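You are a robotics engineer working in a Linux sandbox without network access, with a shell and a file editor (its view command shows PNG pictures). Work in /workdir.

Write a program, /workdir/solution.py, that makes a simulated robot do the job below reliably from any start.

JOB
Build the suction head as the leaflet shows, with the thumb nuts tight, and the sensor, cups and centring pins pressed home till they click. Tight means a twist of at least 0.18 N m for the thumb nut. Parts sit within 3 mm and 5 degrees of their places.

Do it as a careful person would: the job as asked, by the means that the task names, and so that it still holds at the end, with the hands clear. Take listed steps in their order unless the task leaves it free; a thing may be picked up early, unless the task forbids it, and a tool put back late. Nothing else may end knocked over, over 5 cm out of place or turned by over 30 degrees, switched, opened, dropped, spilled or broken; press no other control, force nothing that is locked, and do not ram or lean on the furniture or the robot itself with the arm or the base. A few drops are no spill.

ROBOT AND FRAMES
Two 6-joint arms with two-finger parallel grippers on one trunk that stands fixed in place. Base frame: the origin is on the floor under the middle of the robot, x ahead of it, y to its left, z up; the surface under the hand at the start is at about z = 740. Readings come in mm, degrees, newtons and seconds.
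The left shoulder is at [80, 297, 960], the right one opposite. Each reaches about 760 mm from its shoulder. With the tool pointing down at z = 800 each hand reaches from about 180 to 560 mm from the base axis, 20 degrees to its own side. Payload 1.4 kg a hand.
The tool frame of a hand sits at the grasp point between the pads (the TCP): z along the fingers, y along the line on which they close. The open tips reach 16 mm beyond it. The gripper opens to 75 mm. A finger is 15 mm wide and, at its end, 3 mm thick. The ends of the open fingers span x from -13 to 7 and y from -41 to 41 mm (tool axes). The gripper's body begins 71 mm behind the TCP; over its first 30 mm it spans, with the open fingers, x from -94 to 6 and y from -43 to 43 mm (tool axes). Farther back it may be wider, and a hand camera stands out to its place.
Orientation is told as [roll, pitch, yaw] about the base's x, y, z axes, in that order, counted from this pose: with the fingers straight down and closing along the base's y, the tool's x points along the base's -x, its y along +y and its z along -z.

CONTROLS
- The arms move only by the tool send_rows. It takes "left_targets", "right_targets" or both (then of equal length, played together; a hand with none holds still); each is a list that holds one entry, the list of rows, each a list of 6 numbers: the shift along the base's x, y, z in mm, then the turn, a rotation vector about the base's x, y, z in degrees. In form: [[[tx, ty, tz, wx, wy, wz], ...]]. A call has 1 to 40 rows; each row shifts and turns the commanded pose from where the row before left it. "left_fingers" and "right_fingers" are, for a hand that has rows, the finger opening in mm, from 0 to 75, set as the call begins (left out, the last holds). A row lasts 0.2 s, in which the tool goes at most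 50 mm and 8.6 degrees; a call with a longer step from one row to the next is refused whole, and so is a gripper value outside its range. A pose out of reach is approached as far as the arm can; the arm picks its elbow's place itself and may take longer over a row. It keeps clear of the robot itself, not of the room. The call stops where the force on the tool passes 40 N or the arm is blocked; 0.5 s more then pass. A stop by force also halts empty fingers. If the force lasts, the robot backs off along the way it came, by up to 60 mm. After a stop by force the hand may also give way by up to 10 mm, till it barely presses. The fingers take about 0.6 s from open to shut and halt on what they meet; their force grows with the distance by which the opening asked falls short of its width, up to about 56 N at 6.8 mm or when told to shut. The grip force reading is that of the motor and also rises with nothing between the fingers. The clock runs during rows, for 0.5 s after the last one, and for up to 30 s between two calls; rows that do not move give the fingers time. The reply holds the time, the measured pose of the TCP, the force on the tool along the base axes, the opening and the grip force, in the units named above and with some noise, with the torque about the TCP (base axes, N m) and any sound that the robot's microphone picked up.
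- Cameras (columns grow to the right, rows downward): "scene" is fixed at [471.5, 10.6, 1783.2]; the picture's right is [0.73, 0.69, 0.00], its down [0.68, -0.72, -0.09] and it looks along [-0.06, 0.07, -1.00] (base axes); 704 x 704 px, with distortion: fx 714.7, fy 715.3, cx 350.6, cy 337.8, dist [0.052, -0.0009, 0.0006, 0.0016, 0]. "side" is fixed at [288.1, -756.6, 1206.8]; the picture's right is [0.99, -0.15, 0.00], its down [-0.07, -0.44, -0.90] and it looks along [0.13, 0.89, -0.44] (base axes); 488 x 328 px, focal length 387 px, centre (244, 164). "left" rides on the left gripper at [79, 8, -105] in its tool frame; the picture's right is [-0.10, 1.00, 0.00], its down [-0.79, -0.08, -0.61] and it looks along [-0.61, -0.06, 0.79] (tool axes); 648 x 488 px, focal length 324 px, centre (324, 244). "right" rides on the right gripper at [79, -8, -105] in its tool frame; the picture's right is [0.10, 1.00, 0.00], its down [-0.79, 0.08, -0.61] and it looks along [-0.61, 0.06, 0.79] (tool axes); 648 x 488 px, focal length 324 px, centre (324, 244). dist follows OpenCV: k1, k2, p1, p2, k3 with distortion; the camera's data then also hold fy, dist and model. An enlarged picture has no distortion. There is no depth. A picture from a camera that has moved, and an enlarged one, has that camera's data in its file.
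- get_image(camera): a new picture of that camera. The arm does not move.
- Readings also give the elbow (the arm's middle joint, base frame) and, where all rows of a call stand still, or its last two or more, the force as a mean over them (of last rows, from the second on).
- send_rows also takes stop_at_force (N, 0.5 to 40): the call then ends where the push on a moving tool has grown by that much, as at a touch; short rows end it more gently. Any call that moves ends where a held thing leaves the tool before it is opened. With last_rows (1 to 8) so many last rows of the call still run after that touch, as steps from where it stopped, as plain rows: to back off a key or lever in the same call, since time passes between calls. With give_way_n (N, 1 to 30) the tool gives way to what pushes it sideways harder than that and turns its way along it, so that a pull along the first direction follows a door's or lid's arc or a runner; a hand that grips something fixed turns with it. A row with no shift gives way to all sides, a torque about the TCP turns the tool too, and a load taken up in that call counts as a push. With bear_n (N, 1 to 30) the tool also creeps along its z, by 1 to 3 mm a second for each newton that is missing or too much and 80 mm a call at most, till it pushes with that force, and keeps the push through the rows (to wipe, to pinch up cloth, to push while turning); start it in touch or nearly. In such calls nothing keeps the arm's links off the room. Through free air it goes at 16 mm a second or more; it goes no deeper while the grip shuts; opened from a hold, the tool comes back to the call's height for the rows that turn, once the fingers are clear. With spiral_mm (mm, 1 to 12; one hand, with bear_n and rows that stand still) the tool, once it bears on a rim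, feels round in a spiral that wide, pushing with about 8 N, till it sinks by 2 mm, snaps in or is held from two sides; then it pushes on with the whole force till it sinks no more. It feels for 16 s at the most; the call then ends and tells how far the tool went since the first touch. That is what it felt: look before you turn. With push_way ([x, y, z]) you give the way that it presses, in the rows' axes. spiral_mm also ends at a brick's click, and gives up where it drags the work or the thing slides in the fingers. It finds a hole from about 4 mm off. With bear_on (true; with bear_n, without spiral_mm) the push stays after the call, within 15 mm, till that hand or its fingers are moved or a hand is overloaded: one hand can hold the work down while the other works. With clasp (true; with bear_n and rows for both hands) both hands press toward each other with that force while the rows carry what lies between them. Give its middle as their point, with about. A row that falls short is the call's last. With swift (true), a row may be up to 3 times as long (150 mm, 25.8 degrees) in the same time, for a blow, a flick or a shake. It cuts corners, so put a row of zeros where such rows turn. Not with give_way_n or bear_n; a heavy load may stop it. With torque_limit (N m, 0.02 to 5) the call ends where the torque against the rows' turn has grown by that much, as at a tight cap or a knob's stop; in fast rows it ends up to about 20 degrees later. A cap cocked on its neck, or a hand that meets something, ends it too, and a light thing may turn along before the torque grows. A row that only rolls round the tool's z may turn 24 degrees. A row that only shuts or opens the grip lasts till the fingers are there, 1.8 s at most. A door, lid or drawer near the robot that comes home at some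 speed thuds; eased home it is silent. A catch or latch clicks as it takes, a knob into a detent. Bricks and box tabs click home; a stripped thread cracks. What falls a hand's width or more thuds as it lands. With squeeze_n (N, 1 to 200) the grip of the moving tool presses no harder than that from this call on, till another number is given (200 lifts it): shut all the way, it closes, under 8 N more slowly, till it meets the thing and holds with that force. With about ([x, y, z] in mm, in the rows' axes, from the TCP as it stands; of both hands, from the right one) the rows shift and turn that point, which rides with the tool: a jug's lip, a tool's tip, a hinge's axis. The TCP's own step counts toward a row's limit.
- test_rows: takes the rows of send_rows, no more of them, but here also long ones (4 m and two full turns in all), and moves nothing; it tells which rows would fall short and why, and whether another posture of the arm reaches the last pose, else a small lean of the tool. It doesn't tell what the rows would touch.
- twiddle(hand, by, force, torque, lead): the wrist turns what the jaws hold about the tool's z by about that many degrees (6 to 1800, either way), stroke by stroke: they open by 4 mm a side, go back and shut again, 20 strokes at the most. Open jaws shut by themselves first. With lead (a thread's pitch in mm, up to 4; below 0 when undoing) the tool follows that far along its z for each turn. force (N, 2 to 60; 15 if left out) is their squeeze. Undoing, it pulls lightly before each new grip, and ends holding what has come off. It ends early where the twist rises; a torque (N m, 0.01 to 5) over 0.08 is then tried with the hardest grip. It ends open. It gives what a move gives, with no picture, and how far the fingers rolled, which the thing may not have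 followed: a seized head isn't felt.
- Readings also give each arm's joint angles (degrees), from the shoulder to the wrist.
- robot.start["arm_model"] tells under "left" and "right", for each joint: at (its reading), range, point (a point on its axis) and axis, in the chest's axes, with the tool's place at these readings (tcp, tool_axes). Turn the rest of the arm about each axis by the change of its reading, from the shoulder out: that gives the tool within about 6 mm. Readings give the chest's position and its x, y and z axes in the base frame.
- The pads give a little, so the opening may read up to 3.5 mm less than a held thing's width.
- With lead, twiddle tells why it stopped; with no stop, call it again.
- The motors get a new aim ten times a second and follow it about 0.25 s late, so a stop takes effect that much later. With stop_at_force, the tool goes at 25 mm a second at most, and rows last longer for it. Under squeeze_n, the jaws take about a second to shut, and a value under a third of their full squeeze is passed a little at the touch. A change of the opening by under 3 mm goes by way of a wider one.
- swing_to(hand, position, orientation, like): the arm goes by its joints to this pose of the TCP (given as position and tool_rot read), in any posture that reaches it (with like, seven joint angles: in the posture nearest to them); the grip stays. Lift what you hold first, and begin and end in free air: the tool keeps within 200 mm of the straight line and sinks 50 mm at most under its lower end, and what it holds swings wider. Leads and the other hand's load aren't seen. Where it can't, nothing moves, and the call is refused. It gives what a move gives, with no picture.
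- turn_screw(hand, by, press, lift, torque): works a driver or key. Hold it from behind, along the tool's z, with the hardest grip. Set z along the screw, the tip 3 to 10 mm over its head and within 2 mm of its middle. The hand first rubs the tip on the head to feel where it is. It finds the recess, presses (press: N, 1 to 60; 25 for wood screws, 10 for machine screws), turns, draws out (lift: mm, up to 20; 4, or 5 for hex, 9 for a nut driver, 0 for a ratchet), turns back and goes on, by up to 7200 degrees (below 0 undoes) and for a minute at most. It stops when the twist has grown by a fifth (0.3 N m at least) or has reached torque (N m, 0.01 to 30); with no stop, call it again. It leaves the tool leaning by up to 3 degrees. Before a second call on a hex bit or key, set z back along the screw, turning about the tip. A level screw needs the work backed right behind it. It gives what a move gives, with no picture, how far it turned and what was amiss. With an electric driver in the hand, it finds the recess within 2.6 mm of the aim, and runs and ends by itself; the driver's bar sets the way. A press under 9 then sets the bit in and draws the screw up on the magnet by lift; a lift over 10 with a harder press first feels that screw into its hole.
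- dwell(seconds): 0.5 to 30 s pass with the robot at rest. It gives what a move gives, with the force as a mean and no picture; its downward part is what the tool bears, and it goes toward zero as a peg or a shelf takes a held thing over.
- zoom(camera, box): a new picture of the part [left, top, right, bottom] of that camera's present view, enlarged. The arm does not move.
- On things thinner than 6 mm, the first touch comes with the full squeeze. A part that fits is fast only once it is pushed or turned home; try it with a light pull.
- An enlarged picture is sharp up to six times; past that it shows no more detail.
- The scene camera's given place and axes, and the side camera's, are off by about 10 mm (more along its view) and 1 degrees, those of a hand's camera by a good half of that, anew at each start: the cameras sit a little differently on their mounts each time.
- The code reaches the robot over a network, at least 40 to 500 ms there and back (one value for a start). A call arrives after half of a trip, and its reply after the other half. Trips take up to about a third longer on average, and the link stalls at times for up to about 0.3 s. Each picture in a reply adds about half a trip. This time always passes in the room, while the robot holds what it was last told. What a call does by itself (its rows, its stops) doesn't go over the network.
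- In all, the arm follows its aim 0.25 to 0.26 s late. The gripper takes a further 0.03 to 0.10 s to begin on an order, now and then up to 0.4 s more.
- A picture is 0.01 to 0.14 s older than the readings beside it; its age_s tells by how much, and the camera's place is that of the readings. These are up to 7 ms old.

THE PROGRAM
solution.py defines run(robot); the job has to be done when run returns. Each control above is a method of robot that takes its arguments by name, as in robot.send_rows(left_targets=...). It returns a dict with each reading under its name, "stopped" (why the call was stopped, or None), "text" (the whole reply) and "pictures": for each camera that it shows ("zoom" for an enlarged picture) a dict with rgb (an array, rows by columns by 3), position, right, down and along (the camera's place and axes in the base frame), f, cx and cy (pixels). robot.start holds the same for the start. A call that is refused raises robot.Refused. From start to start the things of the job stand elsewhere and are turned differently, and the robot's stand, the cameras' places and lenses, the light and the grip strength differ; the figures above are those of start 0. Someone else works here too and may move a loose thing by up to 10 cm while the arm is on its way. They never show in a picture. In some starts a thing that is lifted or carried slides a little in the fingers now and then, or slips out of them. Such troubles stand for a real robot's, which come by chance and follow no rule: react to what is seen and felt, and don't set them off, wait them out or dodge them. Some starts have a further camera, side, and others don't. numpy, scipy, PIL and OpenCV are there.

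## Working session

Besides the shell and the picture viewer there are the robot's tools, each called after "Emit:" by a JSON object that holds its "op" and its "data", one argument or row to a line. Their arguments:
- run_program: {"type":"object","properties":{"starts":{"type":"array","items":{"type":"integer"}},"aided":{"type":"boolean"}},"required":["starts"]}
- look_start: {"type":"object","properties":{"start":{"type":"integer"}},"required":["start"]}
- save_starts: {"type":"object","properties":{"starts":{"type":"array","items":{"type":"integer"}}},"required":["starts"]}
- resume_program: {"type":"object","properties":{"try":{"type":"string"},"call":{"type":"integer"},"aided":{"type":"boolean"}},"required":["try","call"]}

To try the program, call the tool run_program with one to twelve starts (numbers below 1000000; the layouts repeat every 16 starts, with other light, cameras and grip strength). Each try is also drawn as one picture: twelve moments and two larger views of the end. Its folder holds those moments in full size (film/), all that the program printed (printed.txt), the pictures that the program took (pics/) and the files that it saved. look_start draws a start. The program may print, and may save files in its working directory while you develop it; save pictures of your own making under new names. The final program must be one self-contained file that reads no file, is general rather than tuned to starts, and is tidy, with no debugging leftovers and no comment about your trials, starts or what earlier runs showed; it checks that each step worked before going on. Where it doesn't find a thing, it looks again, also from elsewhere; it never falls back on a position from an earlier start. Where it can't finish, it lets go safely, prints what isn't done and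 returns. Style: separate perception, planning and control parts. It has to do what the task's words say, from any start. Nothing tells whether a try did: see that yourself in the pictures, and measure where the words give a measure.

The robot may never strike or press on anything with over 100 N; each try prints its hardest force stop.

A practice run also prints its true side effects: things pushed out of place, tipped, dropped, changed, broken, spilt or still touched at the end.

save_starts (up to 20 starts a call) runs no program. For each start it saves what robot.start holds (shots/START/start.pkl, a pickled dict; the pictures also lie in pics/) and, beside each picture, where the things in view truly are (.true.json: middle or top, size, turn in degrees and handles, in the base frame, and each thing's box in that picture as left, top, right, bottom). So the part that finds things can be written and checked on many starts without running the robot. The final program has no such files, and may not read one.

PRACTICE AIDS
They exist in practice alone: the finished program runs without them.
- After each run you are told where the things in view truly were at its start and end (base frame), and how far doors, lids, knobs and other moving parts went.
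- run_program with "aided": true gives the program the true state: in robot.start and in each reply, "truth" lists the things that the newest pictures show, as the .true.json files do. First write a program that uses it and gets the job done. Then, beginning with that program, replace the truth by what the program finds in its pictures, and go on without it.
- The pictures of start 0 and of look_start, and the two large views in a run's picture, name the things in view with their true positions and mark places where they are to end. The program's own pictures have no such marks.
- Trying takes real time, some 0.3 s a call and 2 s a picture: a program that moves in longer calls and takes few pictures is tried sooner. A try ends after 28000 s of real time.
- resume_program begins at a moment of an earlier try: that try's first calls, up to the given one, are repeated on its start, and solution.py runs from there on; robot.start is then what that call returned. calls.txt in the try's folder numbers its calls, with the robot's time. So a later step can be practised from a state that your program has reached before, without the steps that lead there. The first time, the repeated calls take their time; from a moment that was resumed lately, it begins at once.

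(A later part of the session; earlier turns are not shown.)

```bash
cd /workdir; cat src/p_job.py
```

```text
# ======================================================================================
# The job
# ======================================================================================

class Job:
    """Fills the seats one after the other, and takes stock anew after any trouble."""

    LOOK_HEIGHT, PATIENCE = 55.0, 30

    def __init__(self, robot):
        self.robot, self.world = robot, World(Body(robot))
        self.planner, self.survey = Planner(self.world), Survey(self.world)
        self.arms = {hand: Arm(self.planner, hand) for hand in HANDS}
        self.mishaps = (Trouble, robot.Refused, ArithmeticError, LookupError, ValueError, cv2.error)
        self.calibrated, self.frame_stale, self.things_stale = set(), True, True
        self.steps, self.audited = [], True
        self.route, self.legs_in_hand = None, 0

    def open_seats(self):
        """The seats that are not done, of the earliest step that has any."""
        return next(filter(None, ([seat for seat in seats if not seat.done] for seats in self.steps)), [])

    def holder(self):
        """The arm that holds a part, if any."""
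        return next((arm for arm in self.arms.values() if self.world.load(arm.hand)), None)

    # ---- Getting ready ----

    def park(self, arm):
        """Takes an arm out of the way; a loaded one stays over the table."""
        q = ASIDE if self.world.load(arm.hand) else PARKED
        if np.abs(arm.q - q).max() > 4:
            if self.world.ground is None:
                arm.follow(np.linspace(arm.q, q, 40)[1:])
            else:
                arm.travel(q)

    def use(self, hand):
        """Gives an arm, with the other one out of its way."""
        self.park(self.arms[other_hand(hand)])
        return self.arms[hand]

    def take_stock(self):
        """Surveys the table with the arms out of the way. A loaded arm hides too much for more than the frame."""
        for arm in self.arms.values():
            self.park(arm)
        view = self.survey.overview()
        if not self.survey.find_frame(view):
            raise Astray("the frame does not show")
        self.frame_stale = False
        if not self.holder():
            self.survey.find_loose_things(view)
            self.things_stale = False
        survey_overlay(self, view)  # DEV
        return view

    def calibrate(self, arm):
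        """Looks at the frame from three sides."""
        seen, mounted = 0, False
        for askew, height in ((0, 190), (-55, 175), (55, 175), (25, 230), (-25, 230)):
            tool = self.planner.viewpoint(arm.hand, self.world.pose(self.world.frame)[:3, 3], height,
                                          askew * arm.links.mirror)
            if tool is not None and seen < 3:
                arm.travel(arm.joints(tool), WIDE_OPEN)
                arm.eye.look()
                mounted = mounted or arm.eye.learn_mount()
                seen += mounted and arm.eye.learn_from_frame()
                overlay(arm.eye, [self.world.frame], 'cal')  # DEV
        if seen < 2:
            raise Astray("the %s camera does not find the frame" % arm.hand)
        self.calibrated.add(arm.hand)

    def get_ready(self):
        if self.frame_stale or self.things_stale and not self.holder():
            self.take_stock()
        for hand in HANDS:
            if hand not in self.calibrated:
                self.calibrate(self.use(hand))

    def look_closely(self, kinds):
        """Sees from near by how the loose parts of these kinds lie."""
        for part in [part for kind in kinds for part in self.world.loose(kind)]:
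            middle = apply(part.local, part.kind.shape.middle)
            arm = self.use(hand_for(middle))
            tool = self.planner.viewpoint(arm.hand, middle, 70)
            if tool is not None:
                arm.travel(arm.joints(tool), WIDE_OPEN)
                arm.eye.look(middle, part.kind.shape.radius + 16)
                if not arm.eye.find(part):
                    self.world.missed(part)
                    self.world.things.remove(part)

    def search(self, kinds):
        """Looks over the table with the hand cameras, if parts of these kinds are missing, till one turns up."""
        known = len(self.world.things)
        missing = [kind for kind in kinds if self.world.missing(kind)]
        for hand, (x, y) in itertools.product(HANDS, ((280, 380), (480, 340), (480, 90), (280, 110))):
            tool = self.planner.viewpoint(hand, np.array([x, -self.arms[hand].links.mirror * y, TABLE]), 170)
            if missing and tool is not None and len(self.world.things) == known:
                arm = self.use(hand)
                arm.travel(arm.joints(tool), WIDE_OPEN)
                self.survey.find_from_hand(arm.eye, missing)

    # ---- Picking up and putting down ----

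    def fetch(self, seats):
        """Takes up a part for one of these seats."""
        self.route, leg = next_route(self.planner, seats)
        for look_again in (self.look_closely, self.search):
            if self.route is None:
                look_again({seat.kind for seat in seats})
                self.route, leg = next_route(self.planner, seats)
        if self.route is None:
            raise Astray("no %s can be taken" % seats[0].kind.name)
        print('ROUTE', self.route.part.kind.name, self.route.part.local[:3, 3], self.route.seat.local[:3, 3], leg.hand, round(leg.cost, 1), self.world.body.readings['time_s'])  # DEV
        self.take(leg)

    def take(self, leg):
        """Looks at a loose part from near by, picks it up and lifts it."""
        part, seat = self.route.part, self.route.seat
        for _ in range(4):
            arm, planned = self.use(leg.hand), leg
            arm.travel(self.planner.above(arm.hand, arm.joints(leg.tool), self.LOOK_HEIGHT), leg.opening)
            arm.eye.look(apply(part.local, part.kind.shape.middle), part.kind.shape.radius + 16)
            found = arm.eye.is_hidden(part) and arm.eye.learn_from_frame() or arm.eye.find(part)
            overlay(arm.eye, [part], 'find')  # DEV
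            if not found:
                self.planner.avoid(arm.hand, leg.tool)
                self.world.missed(part)
                raise Astray("the %s is not where it was" % part.kind.name)
            leg = Route(self.planner, part, seat).first_leg((leg.hand, leg.tool))
            if not leg.hand:
                raise Trouble("there is no way to take the %s" % part.kind.name)
            change = step_between(planned.tool, leg.tool)
            print('  take', leg.hand, round(leg.cost, 1), change, 'slant', leg.slant, 'open', leg.opening)  # DEV
            if leg.hand == planned.hand and np.linalg.norm(change[3:]) < 35 and np.linalg.norm(change[:3]) < 30:
                break
        else:
            raise Astray("the %s does not show clearly" % part.kind.name)
        if np.linalg.norm(change) > 8:
            arm.move(self.planner.above(arm.hand, arm.joints(leg.tool), self.LOOK_HEIGHT), 30, opening=leg.opening)
        self.close_on(arm, part, leg)
        self.legs_in_hand = 0
        try:
            arm.rise(30, 12 if part.kind in HOLDERS else 20)
        except Blocked:
            arm.release(leg.opening)
            raise
        if leg.action == "snatch":
            self.lay_down(arm)

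    def close_on(self, arm, part, leg):
        """Brings the open fingers round a part and shuts them."""
        arm.move(arm.joints(leg.tool), 15, opening=leg.opening)
        if abs(arm.tool[2, 3] - leg.tool[2, 3]) > 2:
            arm.dip(9 * Z, arm.tool[2, 3] - leg.tool[2, 3])
        arm.trim(9 * Z[None], apply(leg.tool, [9 * Z]), leg.tool[:3, 2], 2.2, 1)
        reached = inverse(arm.tool)
        width = arm.grip()
        print('  grip', width, step_between(leg.tool, inverse(reached)), step_between(inverse(reached), arm.tool))  # DEV
        if not (8 if leg.action == "snatch" else leg.width - 4) < width < leg.width + 3:
            self.planner.avoid(arm.hand, leg.tool)
            arm.release(max(leg.opening, width + 6))
            if width < 3:
                self.world.missed(part)
            raise Astray("the fingers did not get the %s" % part.kind.name)
        meant = reached @ leg.tool @ slanted(-leg.slant)
        between = apply(meant, 9 * Z)
        squared = np.r_[-between[1] * Y, turn_vector(turn_between(meant[:3, 1], Y))]
        part.local, part.carrier = nudged(reached @ self.world.pose(part), squared, between), arm.hand
        part.doubt = spread_of([1.0, 0.4, 1.0], [1, 3, 1]) * (1 + abs(leg.slant) / 6)
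        arm.held_width = width

    def set_down(self, arm, leg):
        part = self.world.load(arm.hand)
        arm.travel(self.planner.above(arm.hand, arm.joints(leg.tool), 25))
        arm.move(arm.joints(shifted(leg.tool, -2.5 * Z)), 8, free=False)
        arm.set_aim(arm.q)
        self.world.hand_over(part, "table")
        arm.release(leg.opening)
        arm.rise(40)

    def lay_down(self, arm):
        """Gets rid of a part that the hand can't go on with."""
        leg = lay_down_leg(self.planner, arm.hand, arm.held_width + 1.5)
        if not leg.action:
            raise Trouble("there is no room to put the part down")
        self.things_stale = True
        self.set_down(arm, leg)

    def hand_over(self, giver, leg):
        """Holds the part out, and takes it with the other hand."""
        part, then = self.route.part, leg.then
        taker, take = self.arms[then.hand], inverse(part.local) @ then.tool
        giver.travel(giver.joints(leg.tool))
        taker.travel(taker.joints(self.world.pose(part) @ take @ pose(-70 * Z)), then.opening)
        away = taker.q
        try:
            for back in (70, 35):
                taker.move(taker.joints(self.world.pose(part) @ take @ pose(-back * Z)))
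                taker.eye.look(apply(self.world.pose(part), part.kind.shape.middle), part.kind.shape.radius + 20)
                seen = taker.eye.sight(part, spread_of(back / 15, 2))
                overlay(taker.eye, [part], 'hand')  # DEV
                if not seen:
                    raise Trouble("the %s does not show in the other hand" % part.kind.name)
            then.tool = self.world.pose(part) @ take
            self.close_on(taker, part, then)
        except Trouble:
            self.planner.avoid(giver.hand, leg.tool)
            taker.move(away)
            raise
        giver.release(leg.opening)
        giver.move(giver.joints(giver.tool @ pose(-50 * Z)))
        self.park(giver)

    def carry_on(self, arm):
        """Does the next leg for the part in hand."""
        self.legs_in_hand += 1
        leg = Route(self.planner, self.route.part, self.route.seat).next_leg(arm.hand, arm.held_width + 1.5)
        print(' LEG', leg.action, round(leg.cost, 1), self.world.body.readings['time_s'])  # DEV
        if not leg.action or self.legs_in_hand > 5:
            self.lay_down(arm)
        else:
            {"seat": self.seat, "set down": self.set_down, "hand over": self.hand_over}[leg.action](arm, leg)

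    # ---- Seating ----

    def seat(self, arm, leg):
        """Sets the held part on its seat, unless it has slid too far in the fingers."""
        part, seat = self.route.part, self.route.seat
        fitting = (Threading if part.kind is NUT else Fitting)(arm, seat, part)
        if fitting.approach(leg.tool):
            seat.fast, seat.pushes = False, 0
            self.mount(fitting, leg.opening, [fitting.enter, fitting.push_home])

    def mount(self, fitting, opening, steps):
        """Does these steps, lets go and looks. A part that may be on its mate is let go even after trouble."""
        arm = fitting.arm
        arm.sounds = ""
        try:
            for step in steps:
                step()
        except self.mishaps:
            say('  trouble at the seat', repr(sys.exc_info()[1])[:90])  # DEV
            if not fitting.engaged():
                raise
        fitting.let_go(opening)
        heard = len(arm.sounds)
        arm.rise(35)
        fitting.seat.fast &= "pop" not in arm.sounds[heard:]
        self.check(arm, fitting.seat)

    def measure(self, arm, seat, near=True):
        """Gives how high the part on a seat sits. If it isn't there at all, the seat is free again."""
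        height = inspect(arm, seat) if near else None
        for askew in (0, 45, -45)[near:]:
            top = apply(self.world.pose(seat.base) @ seat.local, seat.kind.height * Z)
            tool = self.planner.viewpoint(arm.hand, top, 70, askew) if height is None else None
            if tool is not None:
                arm.travel(arm.joints(tool), WIDE_OPEN)
                height = inspect(arm, seat)
        if height is None:
            self.world.things.remove(seat.part)
            seat.part, seat.done = None, False
            raise Astray("the %s is not on its seat" % seat.kind.name)
        return height

    def check(self, arm, seat):
        """Sees whether the part on a seat is home."""
        height, self.audited = self.measure(arm, seat), False
        held = seat.fast or not seat.snap and seat.kind is not NUT
        seat.done = held and height < (3.5 if seat.fast else 1.8 if seat.pushes < 2 else 2.6)
        print('SEAT', seat.kind.name, round(height, 1), seat.done, arm.sounds, round(arm.body.readings['time_s']))  # DEV

    def audit(self):
        """Sees from above whether all that was mounted is still there, and from near by where it does not show."""
        view = self.take_stock()
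        for seat in [seat for seats in self.steps for seat in seats if self.survey.doubts(view, seat.part)]:
            arm = self.use(hand_for(self.world.pose(seat.part)[:3, 3]))
            say('  doubt', seat.kind.name, self.robot.n)  # DEV
            if self.measure(arm, seat, near=False) > 4:
                seat.done = seat.fast = False
        self.audited = True

    def push_again(self, seat):
        """Takes hold of a part that may not be home yet, and pushes it there."""
        part, leg = seat.part, regrip_leg(self.planner, seat.part)
        if not leg.hand:
            raise Astray("the %s can't be reached on its seat" % part.kind.name)
        arm = self.use(leg.hand)
        arm.travel(self.planner.above(arm.hand, arm.joints(leg.tool), 35), leg.opening)
        self.check(arm, seat)
        if not seat.done:
            self.route, self.legs_in_hand = Route(self.planner, part, seat), 0
            self.close_on(arm, part, regrip_leg(self.planner, part, (leg.hand, leg.tool), [leg.hand]))
            seat.part, fitting = None, Fitting(arm, seat, part)
            self.mount(fitting, leg.opening, [fitting.on_mate, fitting.push_home])

    def screw_down(self, seat):
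        """Runs down and tightens the nut on a seat, with the hand that can turn it best."""
        drop = max(seat.part.local[2, 3] - seat.local[2, 3], 0)
        plans = {hand: self.planner.stroke(hand, seat.part, drop) for hand in HANDS}
        hand = min(HANDS, key=lambda each: plans[each][0])
        cost, first, degrees = plans[hand]
        print('SCREW', hand, round(cost, 2), degrees, round(angle(first[:3, 2], -Z)))  # DEV
        if not np.isfinite(cost):
            raise Astray("the thumb nut can't be reached on its stud")
        arm = self.use(hand)
        screwing = Screwing(arm, seat, first, degrees)
        arm.travel(self.planner.above(hand, arm.joints(first), 30), Screwing.OPENING)
        self.check(arm, seat)
        if not seat.done:
            screwing.run()
            seat.fast = True
            arm.rise(30)
            self.check(arm, seat)

    # ---- The whole ----

    def advance(self):
        """Does the next thing toward filling the open seats."""
        self.get_ready()
        seats = self.open_seats()
        begun = next((seat for seat in seats if seat.part), None)
        if self.holder():
            self.carry_on(self.use(self.holder().hand))
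        elif begun:
            (self.screw_down if begun.kind is NUT else self.push_again)(begun)
        elif seats:
            self.fetch(seats)
        else:
            self.audit()

    def recover(self, trouble):
        """Frees the hands after trouble, and notes what has to be looked at anew."""
        if isinstance(trouble, (Astray, Blocked, Lost)):
            self.frame_stale = self.things_stale = True
        for arm in self.arms.values():
            load = self.world.load(arm.hand)
            if load and not arm.held_width:
                self.world.things.remove(load)
            if arm.shut and not arm.held_width:
                arm.relax()
                arm.release(arm.opening + 14)
            if isinstance(trouble, Blocked) and np.abs(arm.q - PARKED).max() > 4:
                arm.rise(30)

    def complete_steps(self):
        """Works till all seats of the steps so far are done and were seen so. Tells whether that worked."""
        fruitless, most, trouble = 0, 0, None
        while fruitless < self.PATIENCE and (self.open_seats() or not self.audited):
            try:
                if trouble:
                    self.recover(trouble)
                checkpoint(self)  # DEV
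                self.advance()
                trouble = None
            except self.mishaps as mishap:
                report(self, mishap)  # DEV
                trouble = mishap
            done = sum(seat.done for seats in self.steps for seat in seats)
            fruitless, most = (0, done) if done > most else (fruitless + 1, most)
        if trouble:
            print("Giving up:", trouble)
        return fruitless < self.PATIENCE

    def withdraw(self):
        """Puts down what is still held, and takes both hands clear."""
        for _ in range(3):
            try:
                self.recover(None)
                if self.holder():
                    self.lay_down(self.use(self.holder().hand))
                for arm in self.arms.values():
                    self.park(arm)
                return
            except self.mishaps as mishap:
                print("While withdrawing:", mishap)

    def run(self):
        for arm in self.arms.values():
            arm.relax()
        for seats in leaflet_steps(self.world.frame):
            self.steps.append(seats)
            if not self.complete_steps():
                undone = ", ".join(seat.kind.name for seat in self.open_seats()) or "the last look"
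                print("Not done: %s, and all later steps of the leaflet." % undone)
                break
        else:
            print("The suction head is built.")
        self.withdraw()


def run(robot):
    Job(robot).run()
```

```bash
sleep 560; cat /tmp/a.txt /tmp/b.txt | cut -c1-220
```

```text
020_start80 48s n 23 err [2.2 2.3] low [(0.91, 'r tray'), (1.11, 'n tray')] odd []
020_start81 51s n 23 err [3.5 3.5] low [(1.09, 'n tray'), (1.13, 'r tray')] odd []
020_start82 39s n 23 err [3.2 3.2] low [(1.08, 'p rail'), (1.1, 'r tray')] odd []
020_start83 40s n 23 err [1.2 1.2] low [(1.13, 'r tray'), (1.19, ' block')] odd []
020_start84 36s n 23 err [2.9 3.4] low [(1.11, 'r tray'), (1.17, 'n tray')] odd [(' cup', 179), ('eeve', 91), ('eeve', 90)]
020_start85 34s n 23 err [1.6 1.7] low [(1.05, 'n tray'), (1.11, 'r tray')] odd [('eeve', 90)]
020_start86 41s n 23 err [1.4 1.8] low [(1.02, 'n tray'), (1.09, ' block')] odd []
020_start87 50s n 23 err [2.5 3.9] low [(1.02, 'n tray'), (1.04, 'r tray')] odd [(' cup', 179), ('eeve', 77)]
020_start88 32s n 23 err [1.6 1.8] low [(1.13, 'r tray'), (1.15, 'n tray')] odd [(' cup', 179)]
020_start89 35s n 23 err [1.9 1.9] low [(1.06, ' block'), (1.08, 'r tray')] odd []
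021_start100 31s n 23 err [2.5 2.7] low [(1.04, 'r tray'), (1.18, 'n tray')] odd [(' cup', 179), ('eeve', 91), ('eeve', 91)]
021_start102 28s n 23 err [1.9 2. ] low [(1.1, 'r tray'), (1.11, 'p rail')] odd []
021_start103 49s n 23 err [2.5 2.8] low [(0.95, 'r tray'), (1.07, 'n tray')] odd [('lock', 167), (' cup', 179), ('eeve', 82)]
021_start104 33s n 23 err [1.4 1.7] low [(1.1, 'n tray'), (1.19, 'r tray')] odd [(' cup', 179)]
021_start106 40s n 23 err [0.9 1.2] low [(0.85, 'n tray'), (1.07, 'r tray')] odd []
021_start109 55s n 23 err [3.5 3.6] low [(1.09, 'r tray'), (1.11, 'n tray')] odd []
021_start110 71s n 23 err [1.7 1.8] low [(1.08, 'n tray'), (1.08, 'p rail')] odd [(' cup', 91), (' nut', 62), (' nut', 83)]
021_start111 34s n 23 err [3.7 3.8] low [(1.02, 'n tray'), (1.06, ' block')] odd [(' cup', 89)]
021_start96 38s n 23 err [1.9 2.2] low [(1.08, 'n tray'), (1.12, 'r tray')] odd []
021_start98 37s n 23 err [3.5 4.5] low [(1.1, 'r tray'), (1.17, 'p rail')] odd []
023_start113 44s n 23 err [4.1 4.2] low [(1.0, 'n tray'), (1.07, 'r tray')] odd []
023_start114 45s n 23 err [3.2 4.5] low [(1.17, 'r tray'), (1.19, 'p rail')] odd []
023_start115 31s n 23 err [1.2 1.3] low [(1.14, ' block'), (1.17, 'r tray')] odd []
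023_start116 32s n 23 err [2.7 2.8] low [(1.09, 'r tray'), (1.14, 'n tray')] odd [(' cup', 179), ('eeve', 94), ('eeve', 93)]
023_start117 29s n 23 err [1.7 1.8] low [(1.15, 'mb nut'), (1.17, 'r tray')] odd [('eeve', 90)]
023_start119 35s n 23 err [1.6 2.3] low [(1.07, 'r tray'), (1.18, ' block')] odd [('lock', 171), (' cup', 180), ('eeve', 83)]
023_start120 37s n 23 err [1.6 2.3] low [(1.06, 'r tray'), (1.19, 'p rail')] odd [(' cup', 179)]
023_start121 32s n 23 err [2.4 2.5] low [(1.07, ' block'), (1.15, 'r tray')] odd []
023_start123 33s n 23 err [1.9 1.9] low [(0.85, 'n tray'), (1.1, 'r tray')] odd [(' nut', 135), (' nut', 132), ('eeve', 91)]
023_start124 25s n 23 err [2.3 2.3] low [(1.03, 'n tray'), (1.04, ' block')] odd [('eeve', 90)]
```

```bash
cd /workdir; sleep 60; tail -n 2 /tmp/a.txt /tmp/b.txt | cut -c1-220; cat dev/t_find.py; cd dev; timeout 500 python3 t_find.py /tmp/m.png 023_start114 023_start126 2>&1 | cut -c1-200 | tail -80
```

```text
==> /tmp/a.txt <==
021_start107 30s n 23 err [2.  2.5] low [(1.1, 'r tray'), (1.11, 'mb nut')] odd [(' nut', 132), (' nut', 136), ('eeve', 85)]
021_start108 38s n 23 err [2.4 2.6] low [(1.02, 'r tray'), (1.09, 'sleeve')] odd [('eeve', 90)]

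==> /tmp/b.txt <==
023_start124 25s n 23 err [2.3 2.3] low [(1.03, 'n tray'), (1.04, ' block')] odd [('eeve', 90)]
023_start126 51s n 23 err [6.8 8.2] low [(0.82, 'mb nut'), (0.87, 'mb nut')] odd [(' cup', 87), (' nut', 176)]
from off import *
import time,os
np.set_printoptions(suppress=True,linewidth=200,precision=1)
G=src(); G['print']=lambda *a,**k:None; globals().update({k:v for k,v in G.items() if k[0]!='_' and k not in('load','print')})
KINDS={k.name:k for k in (FRAME,SENSOR_TRAY,PIN_TRAY,SENSOR,BLOCK,SLEEVE,RAIL,NUT,CUP,PIN)}
def cases(run):
    L,P=load(run); return [(run,[P[i-1],e] if e['name']=='zoom' else [e],e['note']) for i,e in enumerate(P) if e.get('note',{}).get('tag')=='find']
class B:
    def __init__(s,n): s.n=n
    def opening(s,h): return s.n['hands'][HANDS.index(h)][1]
def setup(es,n):
    W=World(B(n)); W.calibration.frame_at_first=F=n['things'][0][1]
    W.carrier_pose=lambda c: n['hands'][HANDS.index(c)][0] if c in HANDS else F if c=='frame' else np.eye(4)
    W.things+=[Thing(KINDS[k],inverse(W.carrier_pose(c))@T,np.eye(6),c) for k,T,c in n['things'][1:]]
    eye=Eye(W,n['hand']); eye.camera=lambda x=None:n['camera']; eye.views=[View(dict(e['pic'],rgb=rgb(e))) for e in es]; eye._learn_from_lying=lambda *a:None
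    return W,eye
if __name__=='__main__':
  rng=np.random.default_rng(0); crops=[]; stat={}
  for run,es,n in [c for r in sys.argv[2:] for c in cases(r)[:(8 if r=='020_start86' else 99)]]:
    W,eye=setup(es,n); th=W.things[n['which']]; T0=th.local; k=th.kind; mid=apply(T0,k.shape.middle); R=turn(heading(T0[:3,0])*Z)
    th.local=pose(mid+rng.normal(size=3)*(4,4,0)-R@k.shape.middle,R); t=time.process_time(); ok=eye.find(th); t=time.process_time()-t
    d=np.linalg.norm(apply(th.local,k.shape.middle)-mid); a=angle(alike(k,th.local,T0)[:3,2],T0[:3,2])
    if ok: stat.setdefault(k.name,[]).append((*eye.last[:2],t,eye.last[0]-max(sorted(eye.last[2])[:-1],default=0)))
    if not ok or d>2.5 or a>6:
        print(run[-2:],es[-1]['n'],k.name,ok,round(d,1),round(a),'tilt',round(angle(th.local[:3,2],Z)),ok and np.round(eye.last[:2],2).tolist(),ok and np.array(eye.last[2]).tolist())
        v=eye.views[-1]; im=v.rgb[:,:,::-1].copy()
        for u in visible_edges(v,k.shape,inverse(n['camera'])@th.local,(),7)[1].round().astype(int): im[u[1]:u[1]+2,u[0]:u[0]+2]=(0,255,255)
        im=cv2.resize(im,(390,294)); cv2.putText(im,'%s %d %s'%(run[-2:],es[-1]['n'],ok),(3,14),0,.5,(255,255,255)); crops.append(im)
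  for k,v in stat.items(): v=np.array(v); print(k,len(v),'merit',np.percentile(v[:,0],[0,50]).round(2).tolist(),'support',np.percentile(v[:,1],[0,50]).round(2).tolist(),'margin %.2f'%v[:,3].min(),'cpu %.1f'%v[:,2].mean())
  if crops: montage(crops,sys.argv[1],4)
14 826 suction cup False 2.7 2 tilt 0 False False
14 890 suction cup True 4.9 89 tilt 88 [0.58, 0.6] [0.58, 0.16, -0.1]
26 119 spacer sleeve True 7.9 9 tilt 0 [0.68, 0.66] [0.68]
26 264 cup rail False 6.0 0 tilt 0 False False
26 359 thumb nut False 6.0 89 tilt 0 False False
26 604 thumb nut True 5.3 34 tilt 27 [0.44, 0.58] [0.44, 0.32]
sensor 2 merit [0.98, 1.01] support [0.8, 0.82] margin 0.98 cpu 1.2
vacuum block 2 merit [0.79, 0.88] support [0.8, 0.82] margin 0.79 cpu 0.9
spacer sleeve 9 merit [0.68, 0.99] support [0.66, 0.87] margin 0.68 cpu 0.7
cup rail 4 merit [0.69, 0.74] support [0.78, 0.8] margin 0.69 cpu 0.8
thumb nut 9 merit [0.44, 1.03] support [0.58, 0.78] margin 0.12 cpu 1.1
suction cup 13 merit [0.58, 1.06] support [0.6, 0.78] margin 0.42 cpu 1.2
centring pin 4 merit [0.57, 0.6] support [0.83, 0.84] margin 0.27 cpu 1.5
```

View /tmp/m.png

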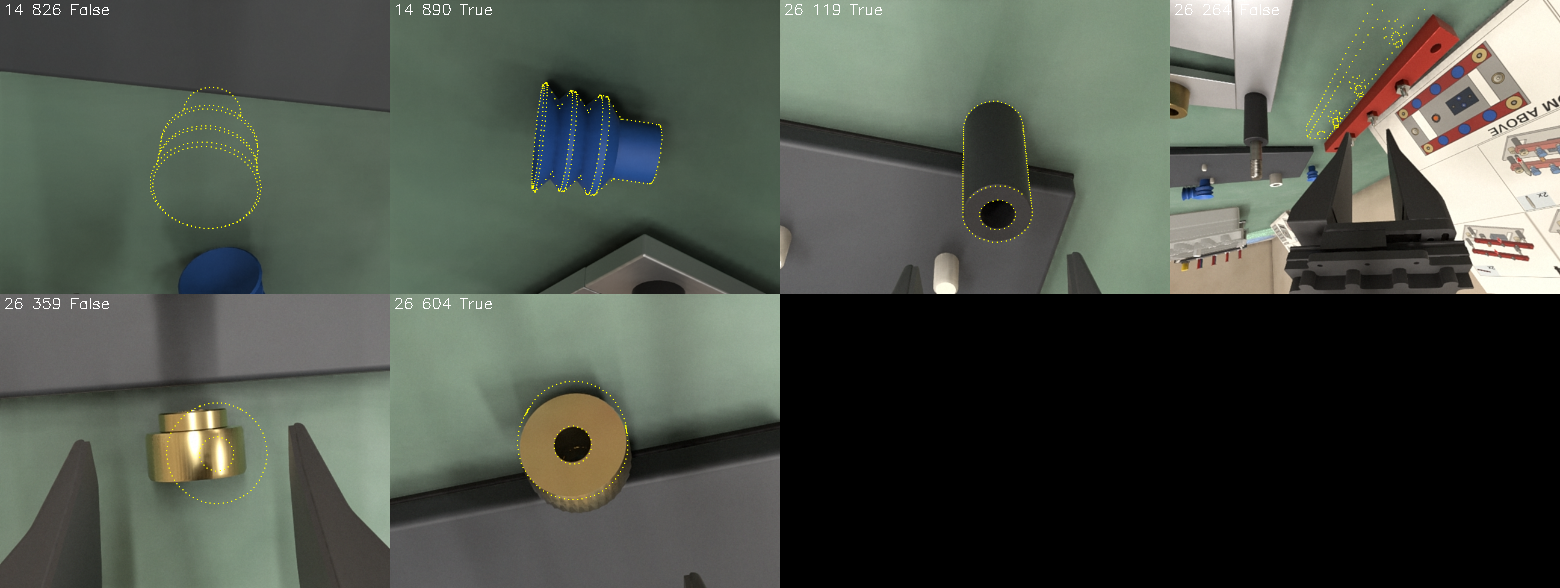

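```bash
cd /workdir; cat src/h_eyes.py; cat dev/t_f1.py; tail -n 1 /tmp/b.txt
```

```text
# ======================================================================================
# Perception: looking with the hand cameras
# ======================================================================================

class Eye:
    """The camera on one hand."""

    SEEN = 0.45

    def __init__(self, world, hand):
        self.world, self.hand, self.calibration = world, hand, world.calibration
        self.views, self.usual_support = [], 0.9

    def camera(self, x=None):
        return self.calibration.camera(self.hand, self.world.body.joints(self.hand), x)

    def look(self, closely_at=None, radius=30.0):
        """Takes a picture, and an enlarged one of a ball round a point if one is given."""
        body = self.world.body
        self.views = [View(body.call("get_image", camera=self.hand)["pictures"][self.hand])]
        if closely_at is not None:
            view, point = self.views[0], apply(inverse(self.camera()), closely_at)
            times = min(view.size[1] / 2 / (view.f * radius / max(point[2], 50)), 4)
            half = view.size / times / 2
            middle = np.clip(view.project(point), half, view.size - half)
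            if times > 1.5:
                part = [int(v) for v in np.r_[middle - half, middle + half]]
                self.views.append(View(body.call("zoom", camera=self.hand, box=part)["pictures"]["zoom"]))

    def _reach(self, shape, T, doubt, about):
        """How many pixels from its pose T a shape may show."""
        points = apply(T, shape.corners[::len(shape.corners) // 8])
        slips = [np.sqrt(np.trace((lever(p - about) @ doubt @ lever(p - about).T)[:3, :3])) / max(p[2], 80)
                 for p in points]
        return float(np.clip(2.2 * self.views[0].f * np.median(slips), 4, 70))

    def _sharpen(self, shape, rough, doubt, screens, expected):
        """Carries a fit on in the enlarged picture, if there is one."""
        if len(self.views) == 1:
            return rough
        reach = int(2.5 * self.views[1].f / self.views[0].f)
        fine = fit(self.views, shape, rough.T, doubt, screens, reach, apply(expected @ inverse(rough.T), rough.about),
                   expected=expected)
        fine.support = max(fine.support, (fine.support + rough.support) / 2)
        return fine

    def _best_fit(self, shape, T, doubt, screens, about, others=()):
        """Fits a shape from T and some other poses, searching as widely as the doubt asks for."""
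        wide, reach, starts = self.views[0], self._reach(shape, T, doubt, about), [T]
        if reach > 7 or others:
            rolls, stride = ((-6, -3, 0, 3, 6), 4) if reach > 30 else ((0,), 2)
            starts += itertools.islice(search(wide, shape, [T, *others], screens, reach, stride, rolls),
                                       3 if reach > 30 or others else 1)
        rough = max((fit([wide], shape, start, doubt, screens, 9 if reach > 30 else 6, about, expected=T)
                     for start in starts), key=lambda sighting: sighting.support)
        return self._sharpen(shape, rough, doubt, screens, T)

    def _thorough_fit(self, shape, T, doubt, screens, about):
        """Fits a large shape that may be far from T, starting anew round the best pose till none is better."""
        wide, best = self.views[0], Sighting(T, about, None)
        for reach in (self._reach(shape, T, doubt, about), 14, 14, 14):
            ways = [*best.T[:3, :2].T, 1.3 * unit(best.about)]
            guesses = [best.T] + [shifted(best.T, 12 * side * way) for way in ways for side in SIDES]
            rolls = (-8, -4, 0, 4, 8) if reach > 30 else (-2, 0, 2)
            starts = [best.T, *itertools.islice(search(wide, shape, guesses, screens, reach, 4, rolls), 3)]
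            found = max((fit([wide], shape, start, doubt, screens, 16, about, 4, T) for start in starts),
                        key=lambda sighting: sighting.support)
            if found.support < best.support + 0.01:
                break
            best = found
        return self._sharpen(shape, best, doubt, screens, T) if best.count else best

    def learn_mount(self):
        """Finds the camera's place on the hand from the fingers' outlines. Tells whether both were matched."""
        def seen(x):
            return inverse(self.calibration.mount(self.hand, x))

        T = seen(self.calibration.x)
        about, fingers = T[:3, 3], fingers_at(self.world.body.opening(self.hand))
        doubt, shifts = self.calibration.expect(seen, about), np.mgrid[-15:16:5, -15:16:5, -27:28:9].reshape(3, -1).T
        found = max((fit(self.views, fingers, shifted(T, shift), doubt, (), 12, about, 4, T) for shift in shifts),
                    key=lambda sighting: sighting.support)
        print('  mount', round(found.support, 2), step_between(T, found.T))  # DEV
        if found.support > 0.72:
            self.calibration.learn(seen, found, spread_of(0.1, 0.2))
        return found.support > 0.72

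    def learn_from_frame(self, but=()):
        """Corrects the calibration by the frame and what is on it. Tells whether that was seen."""
        def seen(x):
            return inverse(self.camera(x)) @ self.calibration.frame(x)

        world, T = self.world, seen(self.calibration.x)
        screens = world.screens(self.camera(), [t for t in world.things if t.carrier == "frame" and t not in but])
        shape, about = world.assembly(but), T[:3, 3]
        doubt, pushed = self.calibration.expect(seen, about), turned(spread_of([9, 9, 0], [0, 0, 4]), T)
        found = self._best_fit(shape, T, doubt, screens, about)
        if found.support < max(self.usual_support - 0.06, 0.6):
            other = self._thorough_fit(shape, T, doubt + pushed, screens, about)
            print('  frame moved?', round(found.support, 2), round(other.support, 2))  # DEV
            if other.support > max(found.support, self.SEEN) + 0.04:
                found, step = other, step_between(T, other.T, about)
                if step @ np.linalg.solve(doubt + spread_of(0.3, 0.1), step) > 25:
                    self.calibration.frame_disturbed(9, 4)
        good = found.support > self.SEEN and found.count > 60
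        before = world.carrier_pose(self.hand)  # DEV
        if good:
            self.calibration.learn(seen, found, spread_of(0.1, 0.04))
            self.usual_support += 0.2 * (found.support - self.usual_support)
        print('  frame', round(found.support, 2), found.count, 'tool', step_between(before, world.carrier_pose(self.hand)), 'place', self.calibration.x[6:9])  # DEV
        return good

    def sight(self, thing, slack, others=()):
        """Corrects the pose of a thing that is in a hand or on the frame. Tells whether it was seen.

        slack is the covariance of what may have happened to it, and others are more poses to try.
        """
        shape, to_camera = thing.kind.shape, inverse(self.camera()) @ self.world.carrier_pose(thing.carrier)
        T, doubt = to_camera @ thing.local, turned(thing.doubt + slack, to_camera)
        about, screens = apply(T, shape.middle), self.world.screens(self.camera(), [thing])
        found = self._best_fit(shape, T, 2 * doubt, screens, about, [to_camera @ each for each in others])
        good = found.support > self.SEEN and found.count > 20
        before = thing.local  # DEV
        if good:
            noise = np.linalg.inv(found.information + 1e-6 * np.eye(6)) \
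                + spread_of([0.05, 0.05, 1.2], 0.2, turn_between(Z, about))
            gain = doubt @ np.linalg.inv(doubt + noise)
            thing.local = inverse(to_camera) @ nudged(T, gain @ step_between(T, found.T, about), about)
            thing.doubt = turned(doubt - gain @ doubt, inverse(to_camera))
        print('  sight', thing.kind.name, round(found.support, 2), found.count, step_between(before, thing.local, apply(before, shape.middle)), 'along %.1f' % (step_between(T, found.T, about)[:3] @ unit(about)), 'sd', np.sqrt(np.diag(thing.doubt)))  # DEV
        return good

    def is_hidden(self, thing):
        """Whether most of a thing is behind others."""
        camera = self.camera()
        T = inverse(camera) @ self.world.pose(thing)
        seen, whole = (len(visible_edges(self.views[0], thing.kind.shape, T, screens)[0])
                       for screens in (self.world.screens(camera, [thing]), ()))
        return seen < 0.3 * whole

    def find(self, thing):
        """Finds a loose thing near where it was last seen, however it lies. Tells whether it did."""
        world, kind, wide, camera = self.world, thing.kind, self.views[0], self.camera()
        back, screens = inverse(camera), world.screens(camera, [thing])

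        def merit(sighting):
            T = camera @ sighting.T
            return (0.4 * sighting.support + sighting.evidence + wide.mark_bonus(kind, sighting.T)
                    + world.likelihood(kind, T) - world.clashes(kind, T, world.loose(kind)))

        trials, finalists = [], []
        for start in self._rough_poses(thing, screens):
            for lying in self._ways_to_lie(kind, start):
                standing = abs(lying[2, 2]) > 0.999 and not kind.period
                doubt = turned(spread_of([4, 4, 2.5], [2, 2, 8] if standing else 8), back)
                rough = fit([wide], kind.shape, back @ lying, doubt, screens, 6)
                trials.append((merit(rough), rough, doubt, back @ lying))
        trials.sort(key=lambda trial: -trial[0])
        for worth, rough, doubt, lying in trials:
            if worth > trials[0][0] - 0.3 and len(finalists) < 3 and all(
                    angle(rough.T[:3, 2], other.T[:3, 2]) > 15 or np.linalg.norm(rough.about - other.about) > 6
                    for _, other in finalists):
                fine = self._sharpen(kind.shape, rough, doubt, screens, lying)
                finalists.append(((worth + merit(fine)) / 2, fine))
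        worth, found = max(finalists, key=lambda each: each[0], default=(0, None))
        if worth < 0.32 or found.support < 0.4 or found.count * (worth - 0.32) < 6:
            print('  not found', kind.name, [(round(w, 2), round(f.support, 2)) for w, f in finalists])  # DEV
            return False
        print('  find', kind.name, round(found.support, 2), found.count, [(round(t[0], 2), round(angle((camera @ t[1].T)[:3, 2], Z))) for t in finalists], 'was', round(angle(thing.local[:3, 2], Z)), 'off', apply(camera, found.about) - apply(thing.local, kind.shape.middle))  # DEV
        self.last = worth, found.support, [round(t[0], 2) for t in finalists]  # DEV
        self._learn_from_lying(thing, found)
        thing.local, thing.doubt = self.camera() @ found.T, spread_of(1.0, 2.0)
        return True

    def _rough_poses(self, thing, screens):
        """Poses near the last known one that match the picture: as it was, standing, and lying in any way."""
        kind, wide, camera = thing.kind, self.views[0], self.camera()
        back, level = inverse(camera), turn(heading(thing.local[:3, 0]) * Z)
        middle = apply(back @ thing.local, kind.shape.middle)
        stable = [back @ resting(kind, level @ tilt, camera, middle, self.world.floor) for tilt in kind.tilts]
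        rolls = np.arange(-2, 3) * math.degrees(4 / kind.shape.radius) if kind.period else (0,)
        reach = 22 * wide.f / middle[2]
        for T in [back @ thing.local] + ([] if kind.period else stable):
            yield from itertools.islice(search(wide, kind.shape, [T], screens, reach, 2, rolls, each=2), 2)
        if kind.period:
            yield from itertools.islice(search(wide, kind.shape, stable, (), reach, 2, rolls), 5)
        else:
            yield from in_any_attitude(wide, kind, middle, reach)

    def _ways_to_lie(self, kind, T):
        """The poses in which a thing that shows as at T can lie: near the rim of a deck, on it or beside it."""
        camera, ray = self.camera(), apply(T, kind.shape.middle)
        beside, on = (resting(kind, settled(camera @ T), camera, ray, functools.partial(self.world.floor, inset=inset))
                      for inset in (10, -2))
        return [beside] + [on] * bool(on[2, 3] > beside[2, 3] + 2)

    def _learn_from_lying(self, thing, found):
        """Corrects the calibration by a thing that lies at a known height, near a known place."""
        kind, camera = thing.kind, self.camera()
        lying = min(self._ways_to_lie(kind, found.T), key=lambda T: abs((T - camera @ found.T)[2, 3]))
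        apart = (apply(thing.local, kind.shape.middle) - apply(lying, kind.shape.middle)) * (1, 1, 0)
        flat = abs(wrap(angle(lying[:3, 2], Z), 90)) < 0.1 and angle(lying[:3, 2], (camera @ found.T)[:3, 2]) < 4
        sideways = max(3.0, np.linalg.norm(apart))
        floor = spread_of([sideways, sideways, 0.5 if flat else 5], 60) + turned(
            spread_of([0, 0, 1], 0), turn_between(Z, camera[:3, :3] @ found.about))
        before = self.world.carrier_pose(self.hand)  # DEV
        self.calibration.learn(lambda x: inverse(self.camera(x)) @ shifted(lying, apart), found,
                               turned(floor, inverse(camera)))
        print('  learnt', step_between(before, self.world.carrier_pose(self.hand)), 'rest', apply(self.camera(), found.about)[2].round(1), apply(lying, kind.shape.middle)[2].round(1))  # DEV
from t_find import *
run,n=sys.argv[1],int(sys.argv[2])
_,es,note=[c for c in cases(run) if c[1][-1]['n']==n][0]
W,eye=setup(es,note); th=W.things[note['which']]; k=th.kind; cam=note['camera']; back=inverse(cam)
print('guess',apply(th.local,k.shape.middle),th.local[:3,2], 'cam',cam[:3,3])
screens=W.screens(cam,[th]); crops=[]
def show(T,txt):
    v=eye.views[-1]; im=v.rgb[:,:,::-1].copy()
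    for u in visible_edges(v,k.shape,T,(),7)[1].round().astype(int): im[u[1]:u[1]+3,u[0]:u[0]+3]=(0,255,255)
    im=cv2.resize(im[44:444,124:524],(200,200)); cv2.putText(im,txt,(3,14),0,.45,(255,255,255)); crops.append(im)
for start in eye._rough_poses(th,screens):
    for lying in eye._ways_to_lie(k,start):
        doubt=turned(spread_of([4,4,2.5],8),back); r=fit([eye.views[0]],k.shape,back@lying,doubt,screens,6)
        show(r.T,'%.2f %.2f t%d'%(r.support,r.evidence,angle((cam@r.T)[:3,2],Z)))
montage(crops,'/tmp/m.png',6)
023_start127 38s n 23 err [3.3 3.5] low [(1.01, 'r tray'), (1.12, 'p rail')] odd [(' cup', 89)]
```

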